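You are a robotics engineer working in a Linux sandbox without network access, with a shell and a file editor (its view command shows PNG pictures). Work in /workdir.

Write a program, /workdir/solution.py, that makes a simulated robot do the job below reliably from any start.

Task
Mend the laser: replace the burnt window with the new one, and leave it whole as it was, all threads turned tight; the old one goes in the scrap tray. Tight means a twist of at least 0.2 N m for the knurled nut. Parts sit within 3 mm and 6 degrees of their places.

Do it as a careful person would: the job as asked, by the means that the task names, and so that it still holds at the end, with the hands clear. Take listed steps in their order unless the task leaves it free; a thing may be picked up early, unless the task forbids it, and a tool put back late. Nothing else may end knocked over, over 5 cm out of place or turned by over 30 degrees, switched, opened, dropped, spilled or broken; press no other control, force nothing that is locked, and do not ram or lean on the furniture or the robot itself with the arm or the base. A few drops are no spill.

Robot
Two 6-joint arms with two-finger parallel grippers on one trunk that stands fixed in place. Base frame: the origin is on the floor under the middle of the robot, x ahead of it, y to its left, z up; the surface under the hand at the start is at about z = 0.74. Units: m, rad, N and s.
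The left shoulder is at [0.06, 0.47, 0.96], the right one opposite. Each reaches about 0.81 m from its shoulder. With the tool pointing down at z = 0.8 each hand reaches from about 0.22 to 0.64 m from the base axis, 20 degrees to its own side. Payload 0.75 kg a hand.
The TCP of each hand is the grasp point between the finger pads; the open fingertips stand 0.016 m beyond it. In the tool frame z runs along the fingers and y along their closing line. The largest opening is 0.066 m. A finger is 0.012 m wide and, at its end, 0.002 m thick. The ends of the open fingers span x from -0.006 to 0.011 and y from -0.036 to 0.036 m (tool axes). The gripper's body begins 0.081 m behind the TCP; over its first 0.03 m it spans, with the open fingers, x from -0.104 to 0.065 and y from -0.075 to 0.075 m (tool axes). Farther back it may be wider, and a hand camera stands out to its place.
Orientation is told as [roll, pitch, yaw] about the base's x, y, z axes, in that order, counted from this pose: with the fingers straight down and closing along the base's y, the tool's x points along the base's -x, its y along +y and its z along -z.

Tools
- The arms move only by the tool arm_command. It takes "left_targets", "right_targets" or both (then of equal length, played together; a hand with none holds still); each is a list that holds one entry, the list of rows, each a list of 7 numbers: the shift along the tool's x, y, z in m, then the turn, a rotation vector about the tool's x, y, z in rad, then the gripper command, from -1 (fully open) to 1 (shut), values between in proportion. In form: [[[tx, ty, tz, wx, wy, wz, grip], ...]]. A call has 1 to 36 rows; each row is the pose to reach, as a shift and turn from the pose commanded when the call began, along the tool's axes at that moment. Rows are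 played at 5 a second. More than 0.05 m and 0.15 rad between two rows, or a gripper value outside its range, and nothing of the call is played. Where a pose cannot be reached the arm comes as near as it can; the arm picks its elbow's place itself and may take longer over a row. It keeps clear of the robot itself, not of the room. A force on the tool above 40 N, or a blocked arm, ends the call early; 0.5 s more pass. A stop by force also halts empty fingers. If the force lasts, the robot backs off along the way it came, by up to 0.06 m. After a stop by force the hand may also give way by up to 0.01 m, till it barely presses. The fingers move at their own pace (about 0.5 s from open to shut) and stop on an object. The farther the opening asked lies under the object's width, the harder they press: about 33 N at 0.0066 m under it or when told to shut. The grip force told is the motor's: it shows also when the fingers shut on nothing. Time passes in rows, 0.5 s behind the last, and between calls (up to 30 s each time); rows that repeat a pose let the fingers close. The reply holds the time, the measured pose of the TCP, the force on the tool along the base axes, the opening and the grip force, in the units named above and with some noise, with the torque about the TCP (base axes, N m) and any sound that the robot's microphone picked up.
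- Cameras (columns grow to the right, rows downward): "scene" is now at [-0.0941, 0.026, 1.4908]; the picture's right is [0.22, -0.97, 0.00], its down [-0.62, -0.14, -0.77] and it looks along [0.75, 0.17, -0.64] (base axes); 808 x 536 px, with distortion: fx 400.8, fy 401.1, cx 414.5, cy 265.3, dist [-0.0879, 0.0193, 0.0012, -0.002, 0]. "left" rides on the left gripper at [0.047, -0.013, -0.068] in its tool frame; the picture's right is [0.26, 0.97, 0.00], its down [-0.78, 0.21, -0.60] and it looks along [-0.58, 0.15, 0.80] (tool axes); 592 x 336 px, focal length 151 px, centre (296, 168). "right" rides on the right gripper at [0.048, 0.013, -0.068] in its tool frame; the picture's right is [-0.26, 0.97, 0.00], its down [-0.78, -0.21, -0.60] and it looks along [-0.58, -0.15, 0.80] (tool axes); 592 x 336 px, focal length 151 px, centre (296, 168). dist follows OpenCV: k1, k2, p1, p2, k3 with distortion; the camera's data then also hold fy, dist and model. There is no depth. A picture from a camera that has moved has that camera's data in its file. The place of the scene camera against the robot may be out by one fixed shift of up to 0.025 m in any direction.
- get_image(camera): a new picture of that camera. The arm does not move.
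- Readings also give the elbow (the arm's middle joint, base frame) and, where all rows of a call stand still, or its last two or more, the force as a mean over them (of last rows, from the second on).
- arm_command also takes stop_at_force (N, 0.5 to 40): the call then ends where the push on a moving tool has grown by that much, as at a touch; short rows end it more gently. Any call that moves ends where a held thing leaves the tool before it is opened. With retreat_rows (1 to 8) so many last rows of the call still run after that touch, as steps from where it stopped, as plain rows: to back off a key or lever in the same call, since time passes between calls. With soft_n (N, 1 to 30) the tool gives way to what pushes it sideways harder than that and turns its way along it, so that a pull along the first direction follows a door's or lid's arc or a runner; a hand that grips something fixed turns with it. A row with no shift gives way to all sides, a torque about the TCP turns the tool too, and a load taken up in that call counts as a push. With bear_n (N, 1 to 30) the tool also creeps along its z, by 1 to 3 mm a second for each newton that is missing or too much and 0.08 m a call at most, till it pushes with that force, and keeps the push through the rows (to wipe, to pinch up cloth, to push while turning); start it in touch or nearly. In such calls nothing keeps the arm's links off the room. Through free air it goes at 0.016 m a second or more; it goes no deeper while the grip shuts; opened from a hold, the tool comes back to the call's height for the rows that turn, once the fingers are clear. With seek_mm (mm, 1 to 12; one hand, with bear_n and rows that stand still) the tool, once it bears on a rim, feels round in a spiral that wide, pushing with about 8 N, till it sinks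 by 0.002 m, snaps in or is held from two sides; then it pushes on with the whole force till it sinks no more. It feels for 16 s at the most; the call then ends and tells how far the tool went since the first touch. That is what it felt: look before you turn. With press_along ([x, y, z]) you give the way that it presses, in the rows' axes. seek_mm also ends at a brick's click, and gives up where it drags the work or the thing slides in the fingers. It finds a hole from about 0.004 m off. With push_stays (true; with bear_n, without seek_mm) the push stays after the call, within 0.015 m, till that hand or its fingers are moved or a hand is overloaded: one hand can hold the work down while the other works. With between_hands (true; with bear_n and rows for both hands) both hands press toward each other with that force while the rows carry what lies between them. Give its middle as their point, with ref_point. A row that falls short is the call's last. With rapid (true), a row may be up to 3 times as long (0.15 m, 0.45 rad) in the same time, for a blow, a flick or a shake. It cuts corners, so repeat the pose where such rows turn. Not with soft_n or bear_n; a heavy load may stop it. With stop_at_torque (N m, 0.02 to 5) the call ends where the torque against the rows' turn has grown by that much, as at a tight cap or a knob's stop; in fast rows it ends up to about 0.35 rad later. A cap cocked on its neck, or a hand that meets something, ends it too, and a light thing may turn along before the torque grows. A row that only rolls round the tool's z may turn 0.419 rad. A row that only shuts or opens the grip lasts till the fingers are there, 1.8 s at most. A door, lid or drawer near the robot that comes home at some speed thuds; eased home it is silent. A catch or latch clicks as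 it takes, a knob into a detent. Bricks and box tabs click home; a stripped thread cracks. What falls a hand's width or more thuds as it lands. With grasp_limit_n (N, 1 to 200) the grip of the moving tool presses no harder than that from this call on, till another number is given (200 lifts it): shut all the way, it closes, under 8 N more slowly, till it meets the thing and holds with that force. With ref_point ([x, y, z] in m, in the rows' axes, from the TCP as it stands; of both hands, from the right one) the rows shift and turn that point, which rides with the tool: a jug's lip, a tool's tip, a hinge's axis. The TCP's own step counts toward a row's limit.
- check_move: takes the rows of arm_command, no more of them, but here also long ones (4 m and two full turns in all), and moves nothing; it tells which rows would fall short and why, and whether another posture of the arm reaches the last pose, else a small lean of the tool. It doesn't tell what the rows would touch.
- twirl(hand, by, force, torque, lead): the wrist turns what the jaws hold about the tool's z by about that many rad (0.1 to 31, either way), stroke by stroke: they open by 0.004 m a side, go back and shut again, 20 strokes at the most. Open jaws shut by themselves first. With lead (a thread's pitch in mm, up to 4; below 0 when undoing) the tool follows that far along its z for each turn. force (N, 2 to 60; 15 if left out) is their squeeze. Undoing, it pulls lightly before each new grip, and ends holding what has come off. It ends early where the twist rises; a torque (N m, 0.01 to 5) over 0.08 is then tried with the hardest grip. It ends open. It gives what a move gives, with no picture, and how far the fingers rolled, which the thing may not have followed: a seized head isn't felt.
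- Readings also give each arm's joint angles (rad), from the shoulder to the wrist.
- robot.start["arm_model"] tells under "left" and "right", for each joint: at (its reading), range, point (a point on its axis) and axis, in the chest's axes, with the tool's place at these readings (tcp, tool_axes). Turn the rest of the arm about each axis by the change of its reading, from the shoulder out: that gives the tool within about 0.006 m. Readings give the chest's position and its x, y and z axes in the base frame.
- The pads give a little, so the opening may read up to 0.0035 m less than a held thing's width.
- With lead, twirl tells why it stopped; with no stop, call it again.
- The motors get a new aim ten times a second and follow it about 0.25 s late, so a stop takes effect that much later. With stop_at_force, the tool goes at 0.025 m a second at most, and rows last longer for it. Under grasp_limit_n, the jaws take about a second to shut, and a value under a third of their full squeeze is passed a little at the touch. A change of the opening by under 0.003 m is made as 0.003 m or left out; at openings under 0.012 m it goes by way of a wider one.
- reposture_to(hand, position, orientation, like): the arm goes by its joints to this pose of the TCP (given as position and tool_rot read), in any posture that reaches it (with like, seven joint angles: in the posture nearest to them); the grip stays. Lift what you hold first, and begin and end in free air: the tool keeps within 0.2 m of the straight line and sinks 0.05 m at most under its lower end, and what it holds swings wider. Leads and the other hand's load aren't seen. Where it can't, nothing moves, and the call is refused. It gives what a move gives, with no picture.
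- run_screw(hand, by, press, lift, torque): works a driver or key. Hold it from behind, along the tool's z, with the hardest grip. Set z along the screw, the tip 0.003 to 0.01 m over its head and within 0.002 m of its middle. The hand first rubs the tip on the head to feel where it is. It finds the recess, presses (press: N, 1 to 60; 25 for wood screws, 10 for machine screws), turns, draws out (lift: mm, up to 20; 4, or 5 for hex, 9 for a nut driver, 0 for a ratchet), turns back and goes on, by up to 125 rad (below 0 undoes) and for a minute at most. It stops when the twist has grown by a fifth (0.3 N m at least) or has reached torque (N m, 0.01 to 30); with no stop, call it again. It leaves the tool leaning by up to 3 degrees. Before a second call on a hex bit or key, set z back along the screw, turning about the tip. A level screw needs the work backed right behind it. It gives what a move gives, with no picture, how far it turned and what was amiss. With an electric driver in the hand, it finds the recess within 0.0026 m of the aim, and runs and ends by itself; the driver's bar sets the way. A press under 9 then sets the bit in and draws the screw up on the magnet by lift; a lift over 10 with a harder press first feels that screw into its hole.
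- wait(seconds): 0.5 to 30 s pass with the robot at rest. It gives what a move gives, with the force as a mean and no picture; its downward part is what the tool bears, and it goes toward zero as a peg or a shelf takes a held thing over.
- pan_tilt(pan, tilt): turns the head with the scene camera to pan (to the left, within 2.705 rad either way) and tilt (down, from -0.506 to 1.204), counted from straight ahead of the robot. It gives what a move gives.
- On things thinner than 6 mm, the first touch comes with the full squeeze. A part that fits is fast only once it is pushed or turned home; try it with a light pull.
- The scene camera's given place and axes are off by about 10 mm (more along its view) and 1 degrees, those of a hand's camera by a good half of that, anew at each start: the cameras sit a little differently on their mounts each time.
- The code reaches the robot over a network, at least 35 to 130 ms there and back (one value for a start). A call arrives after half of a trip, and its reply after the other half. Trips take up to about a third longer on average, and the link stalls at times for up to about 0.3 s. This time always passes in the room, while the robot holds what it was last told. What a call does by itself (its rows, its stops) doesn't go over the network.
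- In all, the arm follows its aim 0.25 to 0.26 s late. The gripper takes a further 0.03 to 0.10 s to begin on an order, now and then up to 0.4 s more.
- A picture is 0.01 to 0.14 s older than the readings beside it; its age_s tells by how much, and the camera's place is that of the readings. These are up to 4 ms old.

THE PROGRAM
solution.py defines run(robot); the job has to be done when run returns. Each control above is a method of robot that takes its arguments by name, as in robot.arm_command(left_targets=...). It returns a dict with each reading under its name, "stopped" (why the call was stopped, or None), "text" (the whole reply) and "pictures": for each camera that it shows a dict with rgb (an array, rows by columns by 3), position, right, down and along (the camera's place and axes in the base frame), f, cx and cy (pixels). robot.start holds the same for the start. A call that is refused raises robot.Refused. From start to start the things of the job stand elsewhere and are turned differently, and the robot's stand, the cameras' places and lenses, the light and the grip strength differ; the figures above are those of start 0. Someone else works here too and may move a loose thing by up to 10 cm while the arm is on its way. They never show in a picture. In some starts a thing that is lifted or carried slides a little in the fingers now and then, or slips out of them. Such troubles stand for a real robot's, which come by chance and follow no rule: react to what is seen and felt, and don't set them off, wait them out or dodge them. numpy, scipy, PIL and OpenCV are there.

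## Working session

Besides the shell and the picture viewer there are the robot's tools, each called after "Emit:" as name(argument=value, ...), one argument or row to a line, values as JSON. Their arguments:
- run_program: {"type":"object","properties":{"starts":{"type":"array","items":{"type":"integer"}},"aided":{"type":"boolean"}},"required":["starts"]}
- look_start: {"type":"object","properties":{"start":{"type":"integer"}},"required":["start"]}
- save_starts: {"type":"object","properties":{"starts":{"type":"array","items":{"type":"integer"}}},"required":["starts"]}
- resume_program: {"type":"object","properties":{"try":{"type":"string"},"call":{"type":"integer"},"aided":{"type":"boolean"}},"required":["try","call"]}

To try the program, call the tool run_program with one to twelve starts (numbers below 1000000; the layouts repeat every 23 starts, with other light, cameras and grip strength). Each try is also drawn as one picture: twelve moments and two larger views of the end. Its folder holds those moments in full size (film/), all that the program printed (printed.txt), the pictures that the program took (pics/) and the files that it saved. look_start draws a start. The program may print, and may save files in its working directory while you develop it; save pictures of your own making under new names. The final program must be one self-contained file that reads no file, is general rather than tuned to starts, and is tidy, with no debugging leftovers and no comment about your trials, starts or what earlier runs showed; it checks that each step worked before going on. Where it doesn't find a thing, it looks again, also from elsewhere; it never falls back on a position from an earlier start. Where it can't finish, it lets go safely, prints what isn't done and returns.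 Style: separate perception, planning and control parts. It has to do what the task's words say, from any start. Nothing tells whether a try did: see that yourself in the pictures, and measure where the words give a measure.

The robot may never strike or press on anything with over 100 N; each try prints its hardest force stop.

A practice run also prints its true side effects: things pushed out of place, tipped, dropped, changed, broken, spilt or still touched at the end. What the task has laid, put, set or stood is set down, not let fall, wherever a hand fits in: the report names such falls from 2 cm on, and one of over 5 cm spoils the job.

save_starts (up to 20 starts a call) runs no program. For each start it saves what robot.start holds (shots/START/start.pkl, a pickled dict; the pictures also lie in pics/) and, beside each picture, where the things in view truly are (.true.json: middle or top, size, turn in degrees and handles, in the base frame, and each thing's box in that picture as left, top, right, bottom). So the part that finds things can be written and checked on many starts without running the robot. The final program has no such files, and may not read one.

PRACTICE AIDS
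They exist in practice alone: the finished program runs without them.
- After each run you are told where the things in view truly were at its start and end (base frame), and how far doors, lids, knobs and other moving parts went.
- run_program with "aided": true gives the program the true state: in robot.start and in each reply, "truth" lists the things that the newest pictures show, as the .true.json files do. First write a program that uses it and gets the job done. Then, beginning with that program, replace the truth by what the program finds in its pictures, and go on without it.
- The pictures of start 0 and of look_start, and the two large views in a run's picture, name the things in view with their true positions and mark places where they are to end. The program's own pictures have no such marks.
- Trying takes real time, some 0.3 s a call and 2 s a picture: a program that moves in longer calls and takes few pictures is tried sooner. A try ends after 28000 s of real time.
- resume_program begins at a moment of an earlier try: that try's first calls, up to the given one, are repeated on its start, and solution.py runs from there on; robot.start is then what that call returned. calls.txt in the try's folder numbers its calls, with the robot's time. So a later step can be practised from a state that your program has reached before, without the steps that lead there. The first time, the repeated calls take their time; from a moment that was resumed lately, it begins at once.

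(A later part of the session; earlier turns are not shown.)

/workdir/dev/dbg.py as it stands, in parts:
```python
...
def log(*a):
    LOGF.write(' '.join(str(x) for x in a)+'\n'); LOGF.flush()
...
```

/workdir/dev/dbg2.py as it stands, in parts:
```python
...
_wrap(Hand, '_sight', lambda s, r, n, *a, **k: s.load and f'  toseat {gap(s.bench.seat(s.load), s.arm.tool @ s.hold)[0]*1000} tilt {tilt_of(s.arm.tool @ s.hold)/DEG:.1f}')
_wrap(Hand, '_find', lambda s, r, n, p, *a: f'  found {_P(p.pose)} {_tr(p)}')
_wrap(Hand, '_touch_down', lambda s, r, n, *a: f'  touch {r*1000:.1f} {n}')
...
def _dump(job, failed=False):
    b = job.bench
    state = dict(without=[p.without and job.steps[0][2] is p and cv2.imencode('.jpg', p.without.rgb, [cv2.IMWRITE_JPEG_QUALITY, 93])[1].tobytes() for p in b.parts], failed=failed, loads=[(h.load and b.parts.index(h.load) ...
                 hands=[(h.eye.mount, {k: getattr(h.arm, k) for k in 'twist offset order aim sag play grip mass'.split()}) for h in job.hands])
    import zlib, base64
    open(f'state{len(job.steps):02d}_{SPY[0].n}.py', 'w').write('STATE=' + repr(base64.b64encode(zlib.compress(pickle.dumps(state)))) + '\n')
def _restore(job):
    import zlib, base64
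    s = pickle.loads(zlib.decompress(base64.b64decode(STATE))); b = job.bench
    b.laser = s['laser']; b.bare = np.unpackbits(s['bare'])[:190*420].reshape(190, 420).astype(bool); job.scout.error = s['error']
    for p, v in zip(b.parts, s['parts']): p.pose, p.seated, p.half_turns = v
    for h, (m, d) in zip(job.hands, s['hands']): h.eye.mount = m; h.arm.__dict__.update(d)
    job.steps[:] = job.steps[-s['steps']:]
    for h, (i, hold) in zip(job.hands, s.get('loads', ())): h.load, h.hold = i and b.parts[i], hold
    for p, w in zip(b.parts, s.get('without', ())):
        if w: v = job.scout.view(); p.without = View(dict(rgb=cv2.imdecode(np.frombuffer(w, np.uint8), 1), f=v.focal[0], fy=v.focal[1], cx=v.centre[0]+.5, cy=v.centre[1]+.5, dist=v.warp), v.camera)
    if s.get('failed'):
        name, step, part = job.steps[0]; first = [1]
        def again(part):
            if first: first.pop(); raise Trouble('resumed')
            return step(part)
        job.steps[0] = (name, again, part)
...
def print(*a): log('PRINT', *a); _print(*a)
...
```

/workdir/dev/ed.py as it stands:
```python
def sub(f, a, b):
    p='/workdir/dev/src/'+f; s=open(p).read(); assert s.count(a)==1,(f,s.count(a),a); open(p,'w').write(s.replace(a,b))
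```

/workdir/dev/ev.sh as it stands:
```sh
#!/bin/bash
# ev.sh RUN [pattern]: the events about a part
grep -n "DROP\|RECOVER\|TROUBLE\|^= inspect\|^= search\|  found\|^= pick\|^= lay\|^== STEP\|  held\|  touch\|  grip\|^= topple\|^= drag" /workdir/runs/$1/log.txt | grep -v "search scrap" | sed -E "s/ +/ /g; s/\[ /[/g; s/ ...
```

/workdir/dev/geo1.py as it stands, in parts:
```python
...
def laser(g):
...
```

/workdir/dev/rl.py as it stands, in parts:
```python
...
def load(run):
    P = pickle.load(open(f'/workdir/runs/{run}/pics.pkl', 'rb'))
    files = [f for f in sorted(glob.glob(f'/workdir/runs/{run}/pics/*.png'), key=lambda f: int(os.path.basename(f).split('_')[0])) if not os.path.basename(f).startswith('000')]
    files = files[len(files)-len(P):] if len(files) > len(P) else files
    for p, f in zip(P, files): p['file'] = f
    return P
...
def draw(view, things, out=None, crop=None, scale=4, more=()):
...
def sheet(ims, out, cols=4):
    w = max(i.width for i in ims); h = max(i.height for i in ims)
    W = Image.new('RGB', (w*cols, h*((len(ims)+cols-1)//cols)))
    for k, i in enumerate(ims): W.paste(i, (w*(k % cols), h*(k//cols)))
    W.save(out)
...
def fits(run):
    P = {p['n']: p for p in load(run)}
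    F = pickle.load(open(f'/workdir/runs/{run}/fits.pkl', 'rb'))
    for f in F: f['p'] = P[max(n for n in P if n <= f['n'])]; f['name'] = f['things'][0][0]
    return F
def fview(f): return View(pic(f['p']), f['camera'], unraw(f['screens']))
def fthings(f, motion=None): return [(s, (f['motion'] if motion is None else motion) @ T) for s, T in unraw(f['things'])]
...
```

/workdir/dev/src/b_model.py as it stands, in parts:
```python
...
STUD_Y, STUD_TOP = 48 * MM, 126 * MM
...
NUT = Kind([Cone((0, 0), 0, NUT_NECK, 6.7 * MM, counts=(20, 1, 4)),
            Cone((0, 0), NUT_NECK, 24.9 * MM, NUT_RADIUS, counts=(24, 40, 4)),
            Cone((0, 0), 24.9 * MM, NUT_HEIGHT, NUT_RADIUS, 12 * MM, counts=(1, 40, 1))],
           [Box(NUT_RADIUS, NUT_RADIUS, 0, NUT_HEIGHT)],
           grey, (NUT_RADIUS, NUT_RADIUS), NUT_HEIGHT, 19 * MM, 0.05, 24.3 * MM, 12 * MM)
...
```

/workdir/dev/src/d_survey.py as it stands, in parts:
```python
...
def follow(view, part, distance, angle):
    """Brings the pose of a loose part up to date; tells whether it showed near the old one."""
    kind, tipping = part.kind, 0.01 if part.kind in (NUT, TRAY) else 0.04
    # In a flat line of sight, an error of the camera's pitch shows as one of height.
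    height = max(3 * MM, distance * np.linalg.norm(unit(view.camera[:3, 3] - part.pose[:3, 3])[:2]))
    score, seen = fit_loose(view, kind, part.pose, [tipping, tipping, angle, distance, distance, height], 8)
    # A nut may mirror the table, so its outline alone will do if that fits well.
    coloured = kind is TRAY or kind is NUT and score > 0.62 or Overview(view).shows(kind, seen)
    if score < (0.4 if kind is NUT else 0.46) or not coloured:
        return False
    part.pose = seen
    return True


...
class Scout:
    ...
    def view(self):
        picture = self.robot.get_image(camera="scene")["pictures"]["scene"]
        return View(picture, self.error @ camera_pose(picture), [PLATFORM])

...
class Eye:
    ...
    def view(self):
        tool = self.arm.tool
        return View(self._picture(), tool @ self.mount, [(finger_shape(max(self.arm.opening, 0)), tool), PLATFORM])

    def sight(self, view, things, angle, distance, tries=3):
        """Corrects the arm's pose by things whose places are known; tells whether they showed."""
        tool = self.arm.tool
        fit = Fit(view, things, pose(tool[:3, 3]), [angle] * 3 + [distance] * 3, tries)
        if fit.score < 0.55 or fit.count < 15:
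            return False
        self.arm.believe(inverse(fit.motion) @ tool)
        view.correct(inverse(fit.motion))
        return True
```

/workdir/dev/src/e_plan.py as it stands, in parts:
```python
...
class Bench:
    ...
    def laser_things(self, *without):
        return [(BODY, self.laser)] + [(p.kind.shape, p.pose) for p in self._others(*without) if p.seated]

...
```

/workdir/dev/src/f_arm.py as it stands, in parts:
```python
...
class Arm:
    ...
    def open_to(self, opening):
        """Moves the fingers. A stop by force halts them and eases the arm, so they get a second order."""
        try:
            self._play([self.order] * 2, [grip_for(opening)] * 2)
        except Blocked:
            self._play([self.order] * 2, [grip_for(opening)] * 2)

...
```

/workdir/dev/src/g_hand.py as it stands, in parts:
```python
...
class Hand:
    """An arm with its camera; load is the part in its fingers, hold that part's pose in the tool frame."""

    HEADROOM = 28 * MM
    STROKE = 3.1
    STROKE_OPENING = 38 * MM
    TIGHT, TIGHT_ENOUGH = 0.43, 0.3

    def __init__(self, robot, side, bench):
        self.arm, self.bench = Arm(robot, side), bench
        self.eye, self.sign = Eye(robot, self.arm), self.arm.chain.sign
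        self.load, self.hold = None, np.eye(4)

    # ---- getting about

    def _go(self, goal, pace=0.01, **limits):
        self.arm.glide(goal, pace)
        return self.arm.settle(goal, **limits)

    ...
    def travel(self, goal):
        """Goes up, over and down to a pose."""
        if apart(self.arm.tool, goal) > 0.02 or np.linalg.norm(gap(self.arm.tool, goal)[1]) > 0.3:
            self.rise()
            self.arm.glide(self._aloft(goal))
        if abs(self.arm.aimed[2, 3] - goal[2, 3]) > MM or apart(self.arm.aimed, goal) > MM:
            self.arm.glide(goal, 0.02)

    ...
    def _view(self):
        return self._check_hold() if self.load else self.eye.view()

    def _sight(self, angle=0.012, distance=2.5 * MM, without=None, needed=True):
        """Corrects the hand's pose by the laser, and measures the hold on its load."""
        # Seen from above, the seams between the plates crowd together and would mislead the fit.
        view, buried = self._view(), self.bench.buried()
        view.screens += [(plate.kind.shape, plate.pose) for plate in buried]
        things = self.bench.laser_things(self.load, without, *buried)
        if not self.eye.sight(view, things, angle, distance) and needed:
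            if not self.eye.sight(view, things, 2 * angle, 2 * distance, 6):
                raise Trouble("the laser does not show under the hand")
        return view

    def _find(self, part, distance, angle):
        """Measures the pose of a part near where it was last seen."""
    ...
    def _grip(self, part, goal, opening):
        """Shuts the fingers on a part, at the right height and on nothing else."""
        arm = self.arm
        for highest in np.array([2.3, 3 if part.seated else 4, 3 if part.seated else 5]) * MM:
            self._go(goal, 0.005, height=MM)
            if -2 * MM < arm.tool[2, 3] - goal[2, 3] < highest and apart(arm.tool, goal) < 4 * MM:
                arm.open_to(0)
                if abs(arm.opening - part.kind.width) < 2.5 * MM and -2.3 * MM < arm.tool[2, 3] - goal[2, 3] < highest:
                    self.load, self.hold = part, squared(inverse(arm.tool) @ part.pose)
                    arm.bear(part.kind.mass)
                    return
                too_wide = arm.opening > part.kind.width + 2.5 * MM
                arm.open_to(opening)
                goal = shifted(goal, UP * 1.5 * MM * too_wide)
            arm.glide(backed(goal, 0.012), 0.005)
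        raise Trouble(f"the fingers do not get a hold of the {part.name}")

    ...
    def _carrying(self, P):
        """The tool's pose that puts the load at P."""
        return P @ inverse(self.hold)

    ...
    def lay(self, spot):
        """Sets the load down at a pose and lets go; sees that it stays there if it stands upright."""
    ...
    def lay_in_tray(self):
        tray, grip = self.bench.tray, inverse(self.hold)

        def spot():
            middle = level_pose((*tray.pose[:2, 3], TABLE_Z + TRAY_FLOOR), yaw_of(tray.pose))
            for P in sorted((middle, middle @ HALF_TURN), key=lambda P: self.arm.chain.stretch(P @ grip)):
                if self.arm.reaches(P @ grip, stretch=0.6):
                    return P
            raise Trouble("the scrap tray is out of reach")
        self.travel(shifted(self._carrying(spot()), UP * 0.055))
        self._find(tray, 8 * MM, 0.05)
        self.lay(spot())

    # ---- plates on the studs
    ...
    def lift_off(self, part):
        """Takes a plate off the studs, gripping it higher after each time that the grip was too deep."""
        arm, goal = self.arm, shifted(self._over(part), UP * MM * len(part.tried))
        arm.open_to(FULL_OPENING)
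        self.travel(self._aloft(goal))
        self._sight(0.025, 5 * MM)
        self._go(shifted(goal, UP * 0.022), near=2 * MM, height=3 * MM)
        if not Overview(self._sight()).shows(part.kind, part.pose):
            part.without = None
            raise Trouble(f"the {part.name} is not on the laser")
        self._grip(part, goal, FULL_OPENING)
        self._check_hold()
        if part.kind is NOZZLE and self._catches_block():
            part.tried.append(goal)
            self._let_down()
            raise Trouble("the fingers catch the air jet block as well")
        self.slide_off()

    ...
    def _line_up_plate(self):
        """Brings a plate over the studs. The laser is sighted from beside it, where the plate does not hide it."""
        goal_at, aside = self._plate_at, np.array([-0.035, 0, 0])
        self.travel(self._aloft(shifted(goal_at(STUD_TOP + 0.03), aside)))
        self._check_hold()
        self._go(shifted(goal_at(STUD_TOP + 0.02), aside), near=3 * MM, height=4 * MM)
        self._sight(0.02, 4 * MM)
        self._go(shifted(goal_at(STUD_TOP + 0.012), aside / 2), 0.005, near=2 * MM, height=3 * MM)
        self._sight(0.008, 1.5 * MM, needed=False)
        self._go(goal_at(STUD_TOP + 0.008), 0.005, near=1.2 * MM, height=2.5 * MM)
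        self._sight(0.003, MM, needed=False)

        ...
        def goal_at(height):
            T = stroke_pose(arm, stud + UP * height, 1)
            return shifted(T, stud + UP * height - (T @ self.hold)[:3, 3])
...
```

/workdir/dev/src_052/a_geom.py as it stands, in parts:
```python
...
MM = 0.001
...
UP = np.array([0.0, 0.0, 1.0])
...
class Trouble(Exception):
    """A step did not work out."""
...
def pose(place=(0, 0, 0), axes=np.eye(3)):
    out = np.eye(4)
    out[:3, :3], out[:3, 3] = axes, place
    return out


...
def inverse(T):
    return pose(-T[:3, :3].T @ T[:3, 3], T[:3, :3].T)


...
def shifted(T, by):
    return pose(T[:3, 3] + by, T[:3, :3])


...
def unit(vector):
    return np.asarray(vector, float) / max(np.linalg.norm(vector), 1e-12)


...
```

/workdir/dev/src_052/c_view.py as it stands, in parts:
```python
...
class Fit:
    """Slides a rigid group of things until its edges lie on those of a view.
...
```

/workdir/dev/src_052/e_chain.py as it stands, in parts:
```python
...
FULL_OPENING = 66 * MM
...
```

View /tmp/a.png

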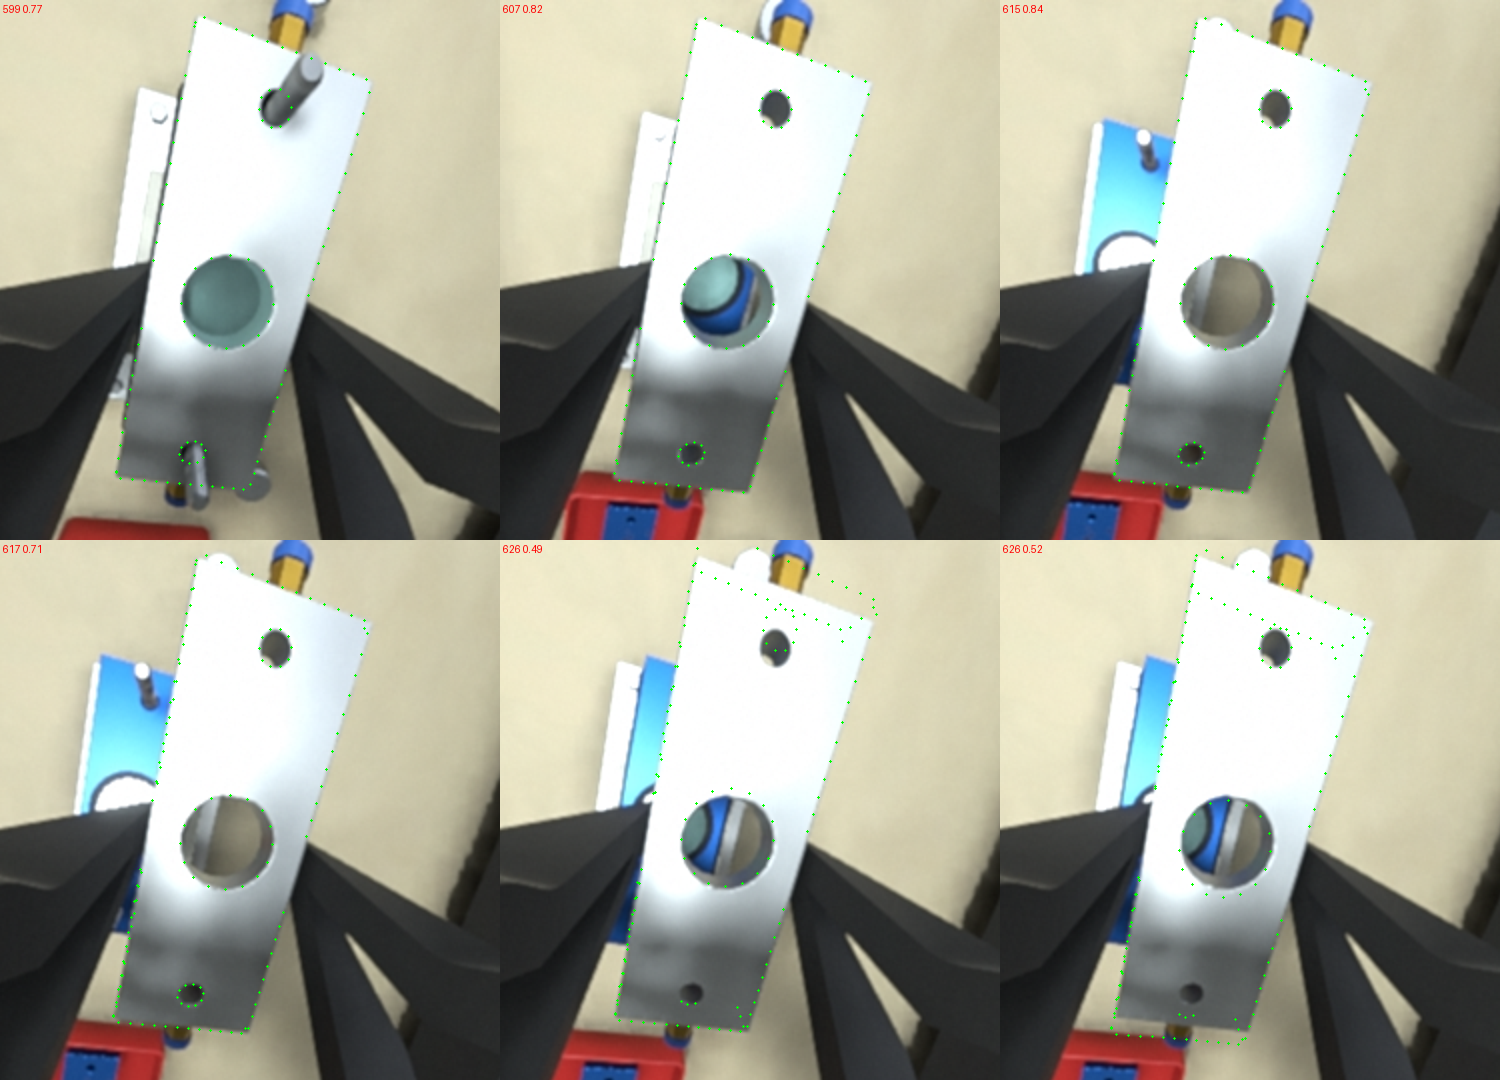

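View /tmp/b.png

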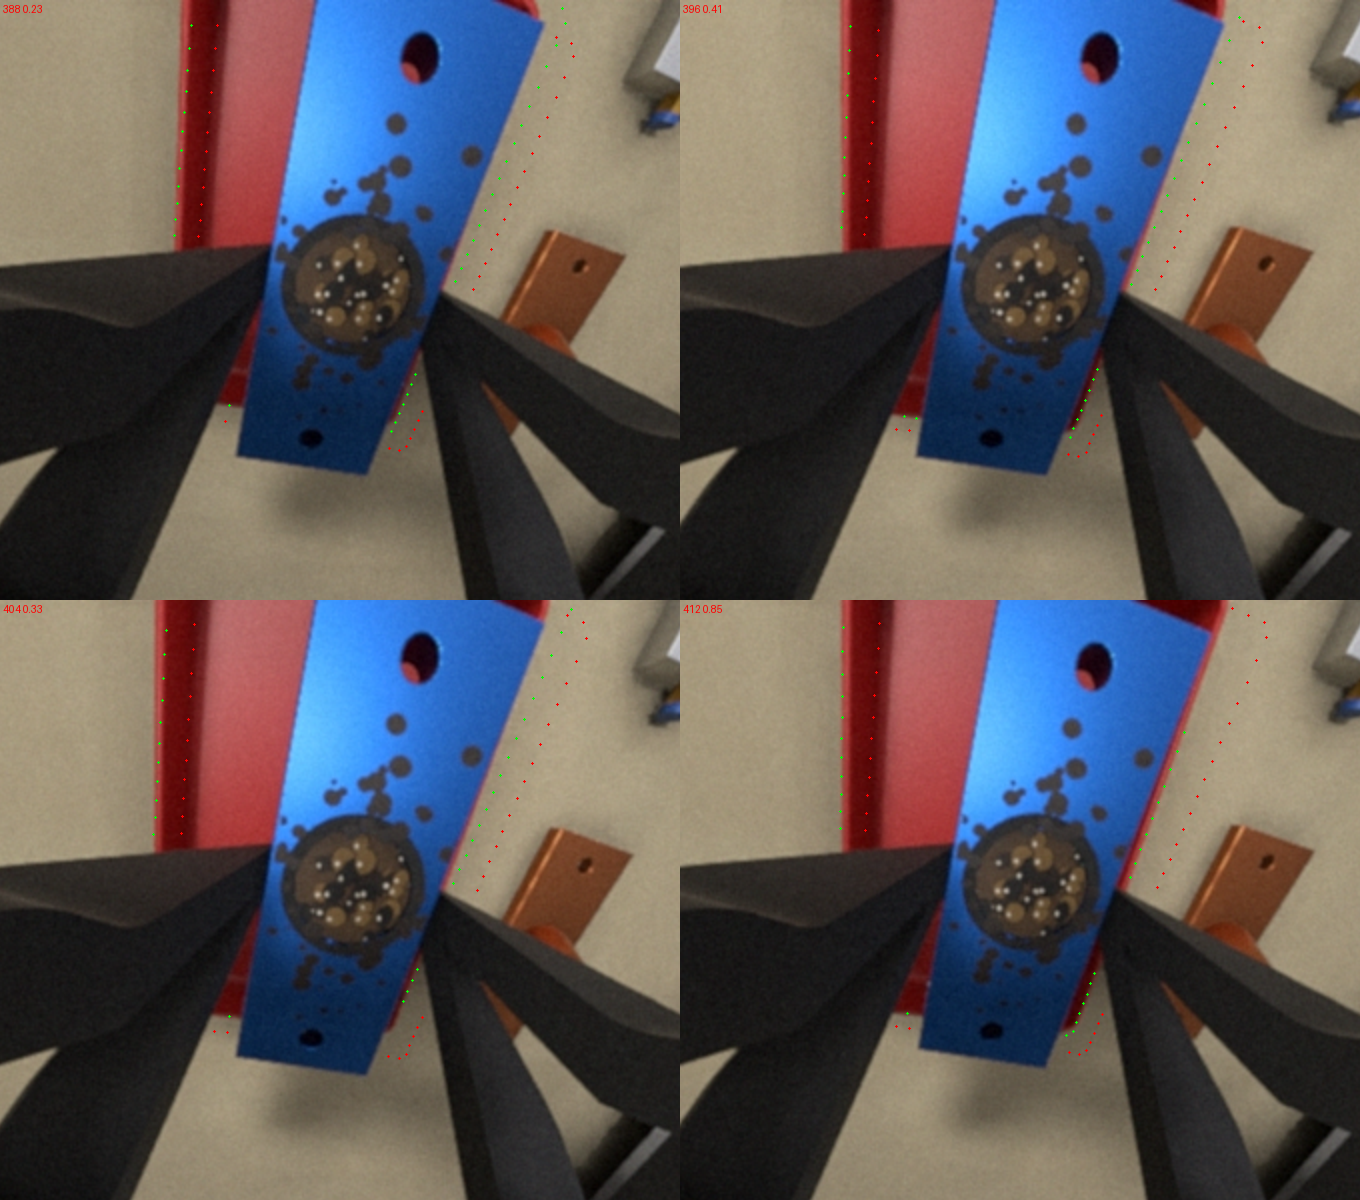

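```bash
cd /workdir; W=170 dev/ev.sh 055_start362 | sed -n '/STEP take off the nozzle/,$p' | head -40; grep -n "left the tool" -B14 runs/055_start362/log.txt | grep "arm l" | cut -c1-200; ls runs/055_start362/ runs/055_start362/pics | tail -40 | tr '\n' ' '
```

```text
393:== STEP take off the nozzle t=524 real=416
421: grip 43.9 [-0.9 0.1 -0.7] 9
424: held [448.1 17.6 847.9] [-0. -0.3 0.6] in [2.4 -0.1 18.9] []
429: held [447.1 18.2 867.5] [0.5 0.5 0.2] in [2.4 0. 19.1] []
433: held [447.2 18.1 875.1] [0.8 0.7 0.2] in [2.4 -0. 19. ] []
437:!! TROUBLE in lay: it slipped out of the fingers
440:-- RECOVER state09_311
486:= inspect [258. 126. 740.] [0. 0. 55.] -> 0.82 [222.5 140.8 760.2] [-118.8 -60.6 -71.1] []
487:= search nozzle [222.5 140.8 760.2] [-118.8 -60.6 -71.1] []
497:= search new window [300.3 103.5 740. ] [0. 0. 0.1] []
500:-- RECOVER state09_336
529:= inspect [258. 126. 740.] [0. 0. 55.] -> 0.83 [222.8 140.7 760.4] [-118.8 -60.5 -71. ] []
530:= search nozzle [222.8 140.7 760.4] [-118.8 -60.5 -71. ] []
540:= search new window [300.3 103.5 740. ] [0. 0. 0.1] []
543:-- RECOVER state09_351
572:= inspect [258. 126. 740.] [0. 0. 55.] -> 0.81 [222.6 140.6 760.4] [-118.8 -60.5 -71. ] []
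573:= search nozzle [222.6 140.6 760.4] [-118.8 -60.5 -71. ] []
583:= search new window [300.3 103.5 740. ] [0. 0. 0.1] []
586:-- RECOVER state09_366
615:= inspect [258. 126. 740.] [0. 0. 55.] -> 0.82 [222.4 140.9 760.2] [-118.8 -60.4 -71. ] []
616:= search nozzle [222.4 140.9 760.2] [-118.8 -60.4 -71. ] []
626:= search new window [300.3 103.6 740. ] [0. 0. 0.1] []
629:-- RECOVER state09_381
658:= inspect [258. 126. 740.] [0. 0. 55.] -> 0.82 [222.5 140.4 760.1] [-118.8 -60.6 -70.9] []
659:= search nozzle [222.5 140.4 760.1] [-118.8 -60.6 -70.9] []
669:= search new window [300.3 103.6 740. ] [0. 0. 0.1] []
425-#304 t561 arm l 8r [  8.    0.1 -20.2] g1.00  p[447.8  25.5 876.1] r[ 3.9 15.9 89.6] F[-7.7  7.  -8.5] T[ -7. -21.   4.] w43.9 gf32.7  
426-#305 t563 arm l 7r [ 3.6  1.1 -9.7] g1.00  p[448.3  25.1 888.2] r[ 4.1 15.7 89.5] F[-10.6   9.3  -7.7] T[-25.  -8.   4.] w43.9 gf33.3  
430-#307 t565 arm l 7r [ 2.7  0.6 -9.6] g1.00  p[448.4  24.9 895.7] r[ 4.3 15.5 89.5] F[-6.   5.7 -8.2] T[-27. -17.   8.] w43.9 gf32.8  
435-#309 t566 arm l 1r [  4.2   0.8 -16. ] g1.00  p[448.   25.3 910.6] r[ 4.7 15.1 89.4] F[-5.9  5.6 -8.6] T[-18.  -8.   0.] w43.9 gf33.2  
436:#310 t569 arm l 9r [-59.7  71.2 -23.3] g1.00  p[382.2  88.9 932.5] r[24.4 -4.5 91.7] F[-1.1  1.5 -0.6] T[-12.  -8.   5.] w0.0 gf25.7 stopped in row 9 (left hand): the held thing left the tool; the
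382_scene.json 382_scene.png 383_scene.json 383_scene.png 388_left.json 388_left.png 392_scene.json 392_scene.png 393_scene.json 393_scene.png 397_scene.json 397_scene.png 398_scene.json 398_scene.png 403_left.json 403_left.png 407_scene.json 407_scene.png 408_scene.json 408_scene.png 412_scene.json 412_scene.png 413_scene.json 413_scene.png 418_left.json 418_left.png 422_scene.json 422_scene.png 423_scene.json 423_scene.png 427_scene.json 427_scene.png 428_scene.json 428_scene.png 433_left.json 433_left.png 437_scene.json 437_scene.png 438_scene.json 438_scene.png 
```

View /workdir/runs/055_start362/film.png

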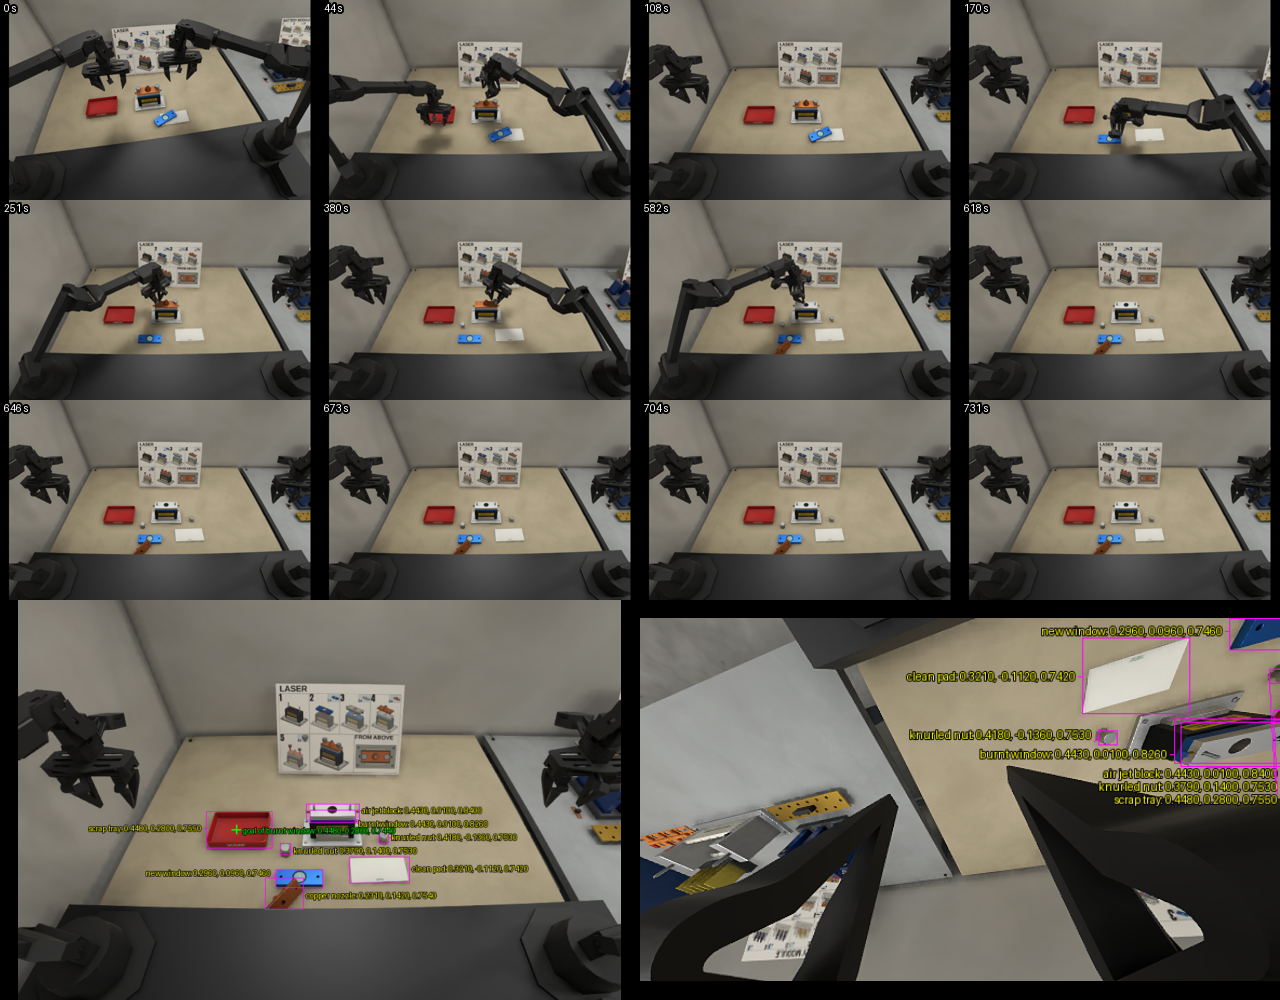

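```bash
cd /workdir; cat > /tmp/e.py <<'EOF'
exec(open('/workdir/dev/ed.py').read())
sub('a_geom.py', '''    return pose(-T[:3, :3].T @ T[:3, 3], T[:3, :3].T)
''', '''    return np.linalg.inv(T)
''')
sub('d_survey.py', '''    def sight(self, view, things, angle, distance, tries=3):
        """Corrects the arm's pose by things whose places are known; tells whether they showed."""
        tool = self.arm.tool
        fit = Fit(view, things, pose(tool[:3, 3]), [angle] * 3 + [distance] * 3, tries)
''', '''    def sight(self, view, things, angle, distance, tries=3, height=None):
        """Corrects the arm's pose by things whose places are known; tells whether they showed."""
        tool = self.arm.tool
        fit = Fit(view, things, pose(tool[:3, 3]), [angle] * 3 + [distance, distance, height or distance], tries)
''')
sub('g_hand.py', '''        things = self.bench.laser_things(self.load, without, *buried)
        if not self.eye.sight(view, things, angle, distance) and needed:
            if not self.eye.sight(view, things, 2 * angle, 2 * distance, 6):
''', '''        things = self.bench.laser_things(self.load, without, *buried)
        # What a held plate leaves in sight tells little about the height.
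        height = 0.5 * MM if self.load and self.load.kind is not NUT else None
        if not self.eye.sight(view, things, angle, distance, 3, height) and needed:
            if not self.eye.sight(view, things, 2 * angle, 2 * distance, 6, height):
''')
sub('g_hand.py', '''            raise Trouble(f"the {part.name} is not on the laser")
        self._grip(part, goal, FULL_OPENING)
''', '''            raise Trouble(f"the {part.name} is not on the laser")
        self.error_at_studs = arm.twist, arm.offset
        self._grip(part, goal, FULL_OPENING)
''')
sub('g_hand.py', '''        goal_at, aside = self._plate_at, np.array([-0.035, 0, 0])
''', '''        goal_at, aside = self._plate_at, np.array([-0.035, 0, 0])
        self.arm.twist, self.arm.offset = self.error_at_studs
''')
sub('g_hand.py', '''        self._sight(0.02, 4 * MM)
        self._go(shifted(goal_at(STUD_TOP + 0.012), aside / 2)''', '''        self._sight(0.012, 2.5 * MM)
        self._go(shifted(goal_at(STUD_TOP + 0.012), aside / 2)''')
sub('g_hand.py', '''    """An arm with its camera; load is the part in its fingers, hold that part's pose in the tool frame."""
''', '''    """An arm with its camera.

    load is the part in its fingers and hold that part's pose in the tool frame.
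    error_at_studs is how the readings were off when the empty hand last came down on a plate of the laser.
    """
''')
sub('g_hand.py', '''        self.load, self.hold = None, np.eye(4)
''', '''        self.load, self.hold = None, np.eye(4)
        self.error_at_studs = self.arm.twist, self.arm.offset
''')
sub('g_hand.py', '''        self.travel(shifted(self._carrying(spot()), UP * 0.055))
        self._find(tray, 8 * MM, 0.05)
        self.lay(spot())
''', '''        for aside in (0.005, 0.025, -0.03):
            self.travel(shifted(self._carrying(spot()), (aside, 0, 0.055)))
            if follow(self._view(), tray, 8 * MM, 0.05):
                return self.lay(spot())
        raise Trouble("the scrap tray is not where it was")
''')
EOF
python3 /tmp/e.py; dev/mk.sh; sed -i "s/^_wrap(Hand, '_find'/_follow = follow\ndef follow(view, part, *a):\n    r = _follow(view, part, *a)\n    if part.kind is TRAY: log(f'  tray {r} {_P(part.pose)}')\n    return r\n&/" dev/dbg2.py; sed -i "s/^    for h, (m, d) in zip(job.hands, s\['hands'\]): h.eye.mount = m; h.arm.__dict__.update(d)/&; h.error_at_studs = s.get('studs', [0, 0])[h.sign < 0] or (h.arm.twist, h.arm.offset)/; s/^    state = dict(without=/    state = dict(studs=[h.error_at_studs for h in job.hands], without=/" dev/dbg2.py; grep -n "studs" dev/dbg2.py | cut -c1-200
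cat > /tmp/a.py <<'EOF'
exec(open('/workdir/dev/rl.py').read())
import re,sys
# replay first line-up sightings with the tight height
for run in sys.argv[1:]:
    F = fits(run)
    for f in F:
        if f['name']=='BODY' and abs(f['doubt'][0]-0.02)<1e-9 and abs(f['doubt'][3]-0.004)<1e-9 and any(s in ('BLOCK',) for s,T in f['screens'] if isinstance(s,str))==False:
            pass
EOF
echo ok
```

```text
49:    state = dict(studs=[h.error_at_studs for h in job.hands], without=[p.without and job.steps[0][2] is p and cv2.imencode('.jpg', p.without.rgb, [cv2.IMWRITE_JPEG_QUALITY, 93])[1].tobytes() for p 
58:    for h, (m, d) in zip(job.hands, s['hands']): h.eye.mount = m; h.arm.__dict__.update(d); h.error_at_studs = s.get('studs', [0, 0])[h.sign < 0] or (h.arm.twist, h.arm.offset)
ok
```

```bash
cd /workdir; grep -n "stopped in\|force on\|blocked" runs/055_start361/log.txt runs/055_start359/log.txt runs/055_start356/log.txt | cut -c1-330; W=170 dev/ev.sh 055_start359 | sed -n '/STEP screw the right/,$p' | head -30
```

```text
runs/055_start361/log.txt:349:#253 t445 arm r 5r [-0.3 -0.  -6.5] g1.00  p[445.1 -42.1 886. ] r[  2.2   1.2 131.5] F[ 9.2 10.7  3.3] T[-48.  29.  -5.] w24.2 gf32.5 stopped in row 3 (right hand): the force on the tool passed its limit at 40 N (the readings are from after the stop); the commanded pose is now the measured one 
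runs/055_start361/log.txt:350:#254 t446 arm r 5r [ -1.6  -1.8 -18.6] g1.00  p[445.1 -42.1 886.1] r[  1.8   1.1 131.3] F[-18.9 -20.4  -2.2] T[ 28. -23.   2.] w24.2 gf32.8 stopped in row 4 (right hand): the force on the tool passed its limit at 40 N (the readings are from after the stop); the commanded pose is now the measured one
runs/055_start361/log.txt:993:#627 t1086 arm l 16r [ 0.3  0.  -0. ] g1.00 {'stop_at_torque': 0.15} p[439.   47.2 881.7] r[  1.2  -4.7 -14.3] F[0.5 1.1 0. ] T[ -6.   4. -31.] w24.2 gf33.3 stopped in row 6 (left hand): the torque grew by the amount asked; the commanded pose is now the measured one 
runs/055_start361/log.txt:1150:#729 t1272 arm r 16r [ 0.2  0.  -0. ] g1.00 {'stop_at_torque': 0.15} p[445.1 -42.2 882.7] r[-0.3  2.6 76.5] F[16.5 18.9  7.9] T[-38.  16. -28.] w24.0 gf33.5 stopped in row 6 (right hand): the torque grew by the amount asked; the commanded pose is now the measured one 
runs/055_start359/log.txt:948:#591 t1058 arm l 16r [ 0.1  0.1 -0. ] g1.00 {'stop_at_torque': 0.15} p[491.5 154.8 883. ] r[  0.3  -1.2 -12.6] F[-9.   7.2  0.3] T[-21. -43. -27.] w24.5 gf32.8 stopped in row 7 (left hand): the torque grew by the amount asked; the commanded pose is now the measured one 
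runs/055_start359/log.txt:960:#601 t1068 arm l 16r [ 0.1  0.1 -0. ] g1.00 {'stop_at_torque': 0.15} p[492.3 154.8 883.2] r[-1.  -0.8 49. ] F[-8.4  7.  -0.7] T[-23. -34. -35.] w24.1 gf32.9 stopped in row 2 (left hand): the torque grew by the amount asked; the commanded pose is now the measured one 
runs/055_start359/log.txt:1142:#671 t1195 arm l 2r [0. 0. 0.] g1.00  p[319.1 330.2 753.5] r[-1.8 25.3 86.4] F[-4.8  2.3  5.7] T[  6. -14.  15.] w27.3 gf0.1 stopped in row 1 (left hand): the force on the tool passed its limit at 52 N (the readings are from after the stop); the commanded pose is now the measured one 
runs/055_start359/log.txt:1562:#854 t1549 arm l 16r [ 0.1  0.1 -0. ] g1.00 {'stop_at_torque': 0.15} p[491.   58.4 882.5] r[-2.2 -3.   3.7] F[-23.   20.4  -2.9] T[-12. -37. -26.] w24.1 gf32.4 stopped in row 5 (left hand): the torque grew by the amount asked; the commanded pose is now the measured one 
runs/055_start356/log.txt:965:#589 t1056 arm l 4r [ 2.9  1.3 -5.7] g1.00  p[447.1  25.1 874.8] r[ 6.7 28.  97.1] F[-10.9   7.8  -4.3] T[-11. -10.  13.] w43.5 gf33.0 stopped in row 3 (left hand): the force on the tool passed its limit at 40 N (the readings are from after the stop); the commanded pose is now the measured one 
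runs/055_start356/log.txt:1143:#684 t1197 arm l 5r [ 14.5   1.4 -34. ] g1.00  p[446.9  24.2 873.6] r[ 7.6 25.3 95.9] F[ 2.6 -1.4  1.3] T[11. 18. -6.] w43.5 gf33.3 stopped in row 3 (left hand): the force on the tool passed its limit at 40 N (the readings are from after the stop); the commanded pose is now the measured one 
972:== STEP screw the right nut tight t=1075 real=874
981: found [300.5 218.5 736.8] [-0. 0. -0.] []
988: found [300.3 218.9 737.7] [-0.1 -0.1 0. ] []
1005:!! TROUBLE in _grip: the fingers do not get a hold of the right nut
1008:-- RECOVER state02_632
1109:= inspect [315. 318. 740.] [0. 0. 0.] -> 0.85 [326.8 323.4 764.1] [179.7 0. 0.1] []
1110:= search right nut [326.8 323.4 764.1] [179.7 0. 0.1] []
1119:= search burnt window [504.5 383.1 740. ] [0. 0. 0.9] []
1125: found [325.6 329.1 761.1] [179.6 0. -0. ] []
1131: found [324.2 329. 759.6] [179.7 0. 0. ] []
1144: grip 24.1 [3.8 2.5 -2.2] 11
1148: held [321.8 337.8 776.4] [-178.7 2.5 0.4] in [6.3 0. -8.7] []
1149:= pick left done in 20
1157: held [390.1 217.4 791.1] [-111.4 -0.2 -2. ] in [6.4 0.1 -8.6] []
1168: touch -2.7 3
1171:= lay left done in 17
1352:= inspect [375. 219. 740.] [0. 0. 0.] -> 0.66 [384.8 207. 750.8] [0.4 126.8 127.4] []
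1353:= search right nut [384.8 207. 750.8] [0.4 126.8 127.4] []
1362: found [388.3 216.3 749.6] [1.3 -126.3 -127.1] []
1368: found [387. 216.1 748.8] [1.3 -126.2 -127.2] []
1378: grip 24.1 [-0.4 1.1 -0.2] 8
1382: held [385. 215.7 766.6] [1.6 -126.1 -127.5] in [16.1 0. 18.7] []
1383:= pick left done in 19
1390: held [379.8 298.4 771.9] [0.3 -10.6 -179.3] in [16. 0. 19.1] []
1397: touch -5.9 4
1402: found [381.9 295.9 734.5] [0.1 0. 180. ] []
1403:= lay left done in 13
1411: found [384.3 299.1 735.3] [0. -0. 180.] []
1417: found [384.1 299.5 735.9] [-0. -0.1 180. ] []
1422: grip 24.1 [0.1 0.1 0.2] 3
```

```bash
cd /workdir; sed -n '975,1006p' runs/055_start359/log.txt | cut -c1-190; cat > /tmp/a.py <<'EOF'
exec(open('/workdir/dev/rl.py').read())
F = fits('055_start359')
sel=[f for f in F if f['name']=='NUT' and 605<f['n']<632]
print([(f['n'],round(f['score'],2)) for f in sel])
ims=[]
for f in sel[-2:]:
    v=fview(f)
    im=draw(v, fthings(f), scale=2, crop=(130,0,470,300)); ImageDraw.Draw(im).text((3,3), f"{f['n']} {f['score']:.2f}", fill=(255,0,0)); ims.append(im)
sheet(ims,'/tmp/a.png',2)
EOF
python3 /tmp/a.py
```

```text
#610 t1080 arm l 10r [  2.1  20.3 -61.6] g-0.22  p[ 475.7  166.2 1005.5] r[-1.1 -1.1 44. ] F[ 5.2 -4.   0.5] T[16. 11.  5.] w40.3 gf0.1  
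#611 t1082 arm l 7r [ 1.9  4.  70.1] g-0.22  p[473.9 167.9 933.9] r[-1.  -1.1 43.8] F[ 15.3 -12.3   1.8] T[28. 25.  1.] w40.3 gf0.0  
#612 t1085 arm l 16r [ 95.3 153.9  -9.5] g-0.22  p[299.7 213.3 945.6] r[-2.5  0.6 88.7] F[ 7.9 -7.   3.3] T[25. 27. -4.] w40.3 gf0.1  
#613 t1088 arm l 11r [-3.9  2.  96.8] g-0.22  p[301.1 214.4 850.3] r[-2.1  0.4 88.9] F[-0.2 -1.  -0.8] T[-20. -20.  -6.] w40.3 gf0.1  
#614 image left
   fit 0.75 101 [ 0.  0. -0.] [ 0.5 -1.7  0.2]
  found [300.5 218.5 736.8] [-0.  0. -0.] []
#615 t1091 arm l 11r [ 0.3  1.7 51.6] g-0.22  p[302.7 214.8 798.2] r[-1.8  0.1 88.7] F[ 4.9 -3.7 -1.1] T[12. 16.  2.] w40.3 gf0.0  
#616 t1092 arm l 1r [-1.6  0.2  1.1] g-0.22  p[301.7 215.6 796.6] r[-1.9  0.3 88.7] F[ 5.2 -5.7 -0.2] T[18. 13. -3.] w40.3 gf0.1  
#617 t1093 arm l 1r [-0.9  0.2  0.4] g-0.22  p[301.3 216.2 796.1] r[-1.5  0.6 88.2] F[ 5.2 -7.3 -0.3] T[28. 21. -4.] w40.3 gf0.0  
  settle True 2 [-1.   2.1 -1.1] [ 0.6  0.3 -0.7] st 0.347
#618 image left
   fit 0.72 101 [-0.  -0.1  0. ] [-0.2  0.4  0.9]
  found [300.3 218.9 737.7] [-0.1 -0.1  0. ] []
#619 t1096 arm l 12r [-1.2  1.1 29.1] g-0.22  p[301.1 218.8 767.5] r[-1.6 -0.1 88.3] F[ 3.6 -3.7 -1.2] T[12. 19.  3.] w40.3 gf0.0  
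#620 t1097 arm l 1r [-0.3  0.3  0.8] g-0.22  p[300.4 218.5 766.1] r[-1.7  0.3 88.3] F[ 6.3 -7.6 -1.9] T[28. 23. -1.] w40.3 gf0.0  
  settle True 1 [-0.3  0.2 -0.2] [ 0.3  0.5 -0.8] st 0.343
#621 t1098 arm l 2r [0. 0. 0.] g1.00  p[300.4 218.3 766. ] r[-1.8  0.4 88. ] F[ 5.8 -6.7 -1.8] T[23. 28.  7.] w0.0 gf25.0  
#622 t1100 arm l 2r [0. 0. 0.] g-0.22  p[300.5 218.3 766. ] r[-1.9  0.5 88. ] F[ 5.7 -5.1 -2.7] T[25. 26.  1.] w39.9 gf0.1  
#623 t1102 arm l 9r [  1.6  -1.7 -13.1] g-0.22  p[299.9 219.5 777. ] r[-1.1  0.  87.4] F[-5.3  5.1 -1.5] T[-19. -23.  -6.] w39.9 gf0.0  
#624 t1104 arm l 9r [ 0.7  0.7 12.3] g-0.22  p[301.  218.3 765.7] r[-1.4  0.1 88.2] F[ 1.4 -2.4 -1.3] T[21. 14. -5.] w39.9 gf0.1  
  settle True 0 [-0.9  0.4  0.2] [ 0.1  0.1 -0.8] st 0.345
#625 t1106 arm l 2r [0. 0. 0.] g1.00  p[301.  218.2 765.7] r[-1.4  0.1 88.2] F[ 1.8 -0.8  0.2] T[20. 24.  6.] w0.0 gf25.7  
#626 t1107 arm l 2r [0. 0. 0.] g-0.22  p[301.  218.2 765.8] r[-1.4  0.1 88.2] F[ 1.8 -1.5 -0.1] T[23. 22.  5.] w39.9 gf0.0  
#627 t1110 arm l 10r [ -0.8   1.5 -12.1] g-0.22  p[300.1 218.8 778.3] r[-1.3 -0.1 87.5] F[-0.7  0.8 -2.7] T[-26. -19.   2.] w39.9 gf0.1  
#628 t1112 arm l 10r [ 0.2 -1.7 12.1] g-0.22  p[299.8 218.7 766. ] r[-1.1  0.  87.4] F[-4.   2.7 -1.2] T[ 0. -7. -5.] w39.9 gf0.0  
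  settle True 0 [ 0.3 -0.  -0.1] [ 0.  -0.2  0.1] st 0.345
#629 t1113 arm l 2r [0. 0. 0.] g1.00  p[300.  218.6 766.1] r[-1.1  0.  87.4] F[-1.5  0.7 -0.5] T[17. 16.  2.] w0.0 gf25.8  
#630 t1115 arm l 2r [0. 0. 0.] g-0.22  p[300.2 218.5 766.2] r[-1.1  0.1 87.4] F[-0.3 -0.4  0. ] T[16. 16.  4.] w39.9 gf0.1  
#631 t1117 arm l 9r [ -0.4   1.4 -11.9] g-0.22  p[299.8 219.1 777.6] r[-1.1 -0.1 87.9] F[-0.4  1.1 -1.7] T[-5.  0.  2.] w39.9 gf0.0  
!! TROUBLE in _grip: the fingers do not get a hold of the right nut
PRINT Could not yet screw the right nut tight: the fingers do not get a hold of the right nut.
[(606, np.float64(0.79)), (614, np.float64(0.75)), (618, np.float64(0.72))]
```

View /tmp/a.png

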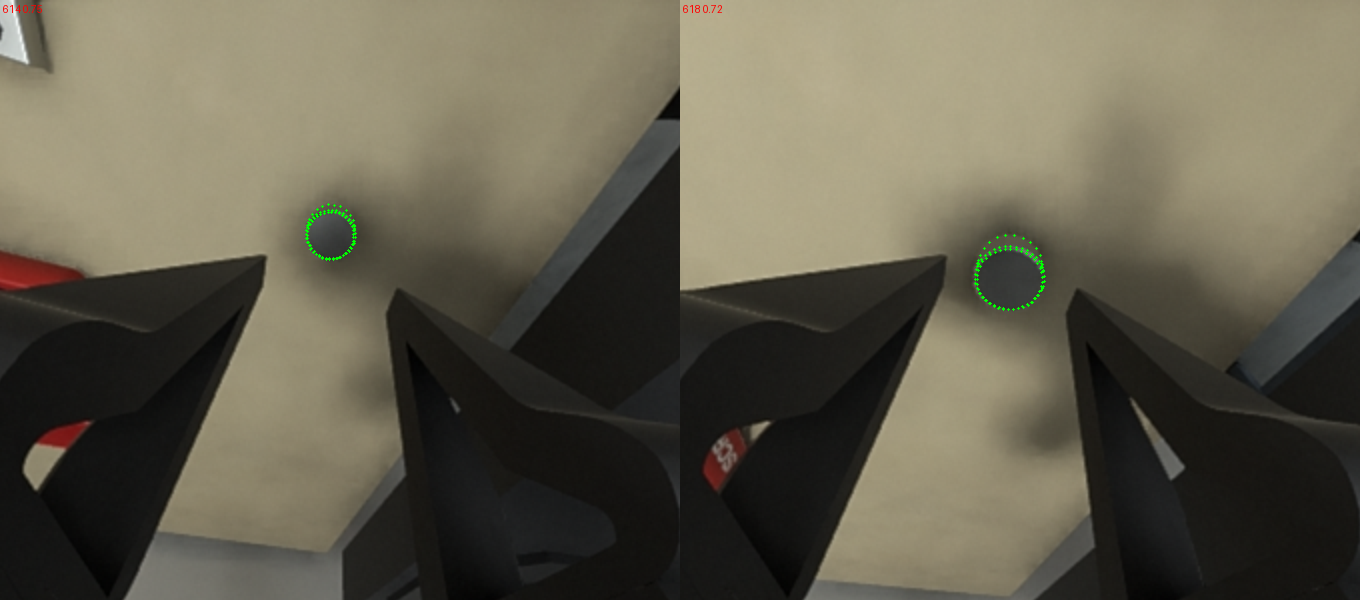

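```bash
cd /workdir; cat > /tmp/b.py <<'EOF'
import re,glob,numpy as np
np.set_printoptions(precision=1,suppress=True,linewidth=200)
def vec(s): return np.array([float(x) for x in s.split()])
R=[]
for f in sorted(glob.glob('/workdir/runs/05[235]_*/log.txt')):
    L=open(f).read().split('\n'); step=''
    for l in L:
        if l.startswith('== STEP'): step=l; found=None; grip=None; first=True; hold=None
        if 'screw the' not in step: continue
        m=re.match(r'  found \[(.*?)\] \[(.*?)\]',l)
        if m: found=vec(m.group(1)); rot=vec(m.group(2))
        m=re.match(r'  grip (\S+) \[(.*?)\]',l)
        if m: grip=vec(m.group(2)); hold=None
        m=re.match(r'  held \[(.*?)\] \[.*?\] in \[(.*?)\]',l)
        if m: hold=vec(m.group(2))
        m=re.match(r'  touch (\S+)',l)
        if m and grip is not None and first and abs(rot[:2]).max()<5 and found[2]<748:
            first=False; R.append([found[2]-740, found[2]-740-grip[2], hold[0], hold[2], float(m.group(1))])
R=np.array(R); print(len(R)); print(R.mean(0),R.std(0),R.min(0),R.max(0)); print(np.corrcoef(R.T).round(2).tolist())
print(np.polyfit(R[:,1],R[:,3],1), np.polyfit(R[:,1],R[:,2],1))
print(np.sort(R[:,0]))
EOF
python3 /tmp/b.py
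```

```text
44
[-1.6 -1.4  1.1 26.3  1.8] [2.2 2.3 1.1 1.3 2.4] [-4.7 -4.6 -1.9 23.2 -0.7] [ 4.7  4.9  2.9 30.4  6.5]
[[1.0, 0.98, -0.05, 0.56, 0.04], [0.98, 1.0, -0.11, 0.62, 0.02], [-0.05, -0.11, 1.0, -0.56, 0.06], [0.56, 0.62, -0.56, 1.0, 0.06], [0.04, 0.02, 0.06, 0.06, 1.0]]
[ 0.3 26.8] [-0.1  1. ]
[-4.7 -4.3 -4.1 -4.1 -3.8 -3.7 -3.7 -3.7 -3.6 -3.5 -3.4 -3.4 -3.3 -3.2 -3.2 -2.8 -2.8 -2.7 -2.5 -2.5 -2.1 -2.1 -2.  -1.7 -1.6 -1.5 -1.5 -1.2 -1.1 -1.1 -1.  -0.9 -0.7 -0.4 -0.4 -0.4 -0.2  0.2  0.4
  1.3  3.4  3.5  3.6  4.7]
```

```bash
cd /workdir; cat > /tmp/e.py <<'EOF'
exec(open('/workdir/dev/ed.py').read())
sub('d_survey.py', '''    # In a flat line of sight, an error of the camera's pitch shows as one of height.
    height = max(3 * MM, distance * np.linalg.norm(unit(view.camera[:3, 3] - part.pose[:3, 3])[:2]))
''', '''    # A nut is too small to tell its distance. In a flat line of sight, an error of pitch shows as one of height.
    flatness = 1 - unit(view.camera[:3, 3] - part.pose[:3, 3])[2] ** 2
    height = max(MM if kind is NUT else 3 * MM, distance * flatness)
''')
sub('g_hand.py', '''                too_wide = arm.opening > part.kind.width + 2.5 * MM
                arm.open_to(opening)
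                goal = shifted(goal, UP * 1.5 * MM * too_wide)
''', '''                width = arm.opening
                arm.open_to(opening)
                if width < part.kind.width / 3 and not part.seated:
                    break
                goal = shifted(goal, UP * 1.5 * MM * (width > part.kind.width + 2.5 * MM))
''')
EOF
python3 /tmp/e.py; dev/mk.sh dev/dbg.py dev/dbg2.py
```

```text
(no output)
```

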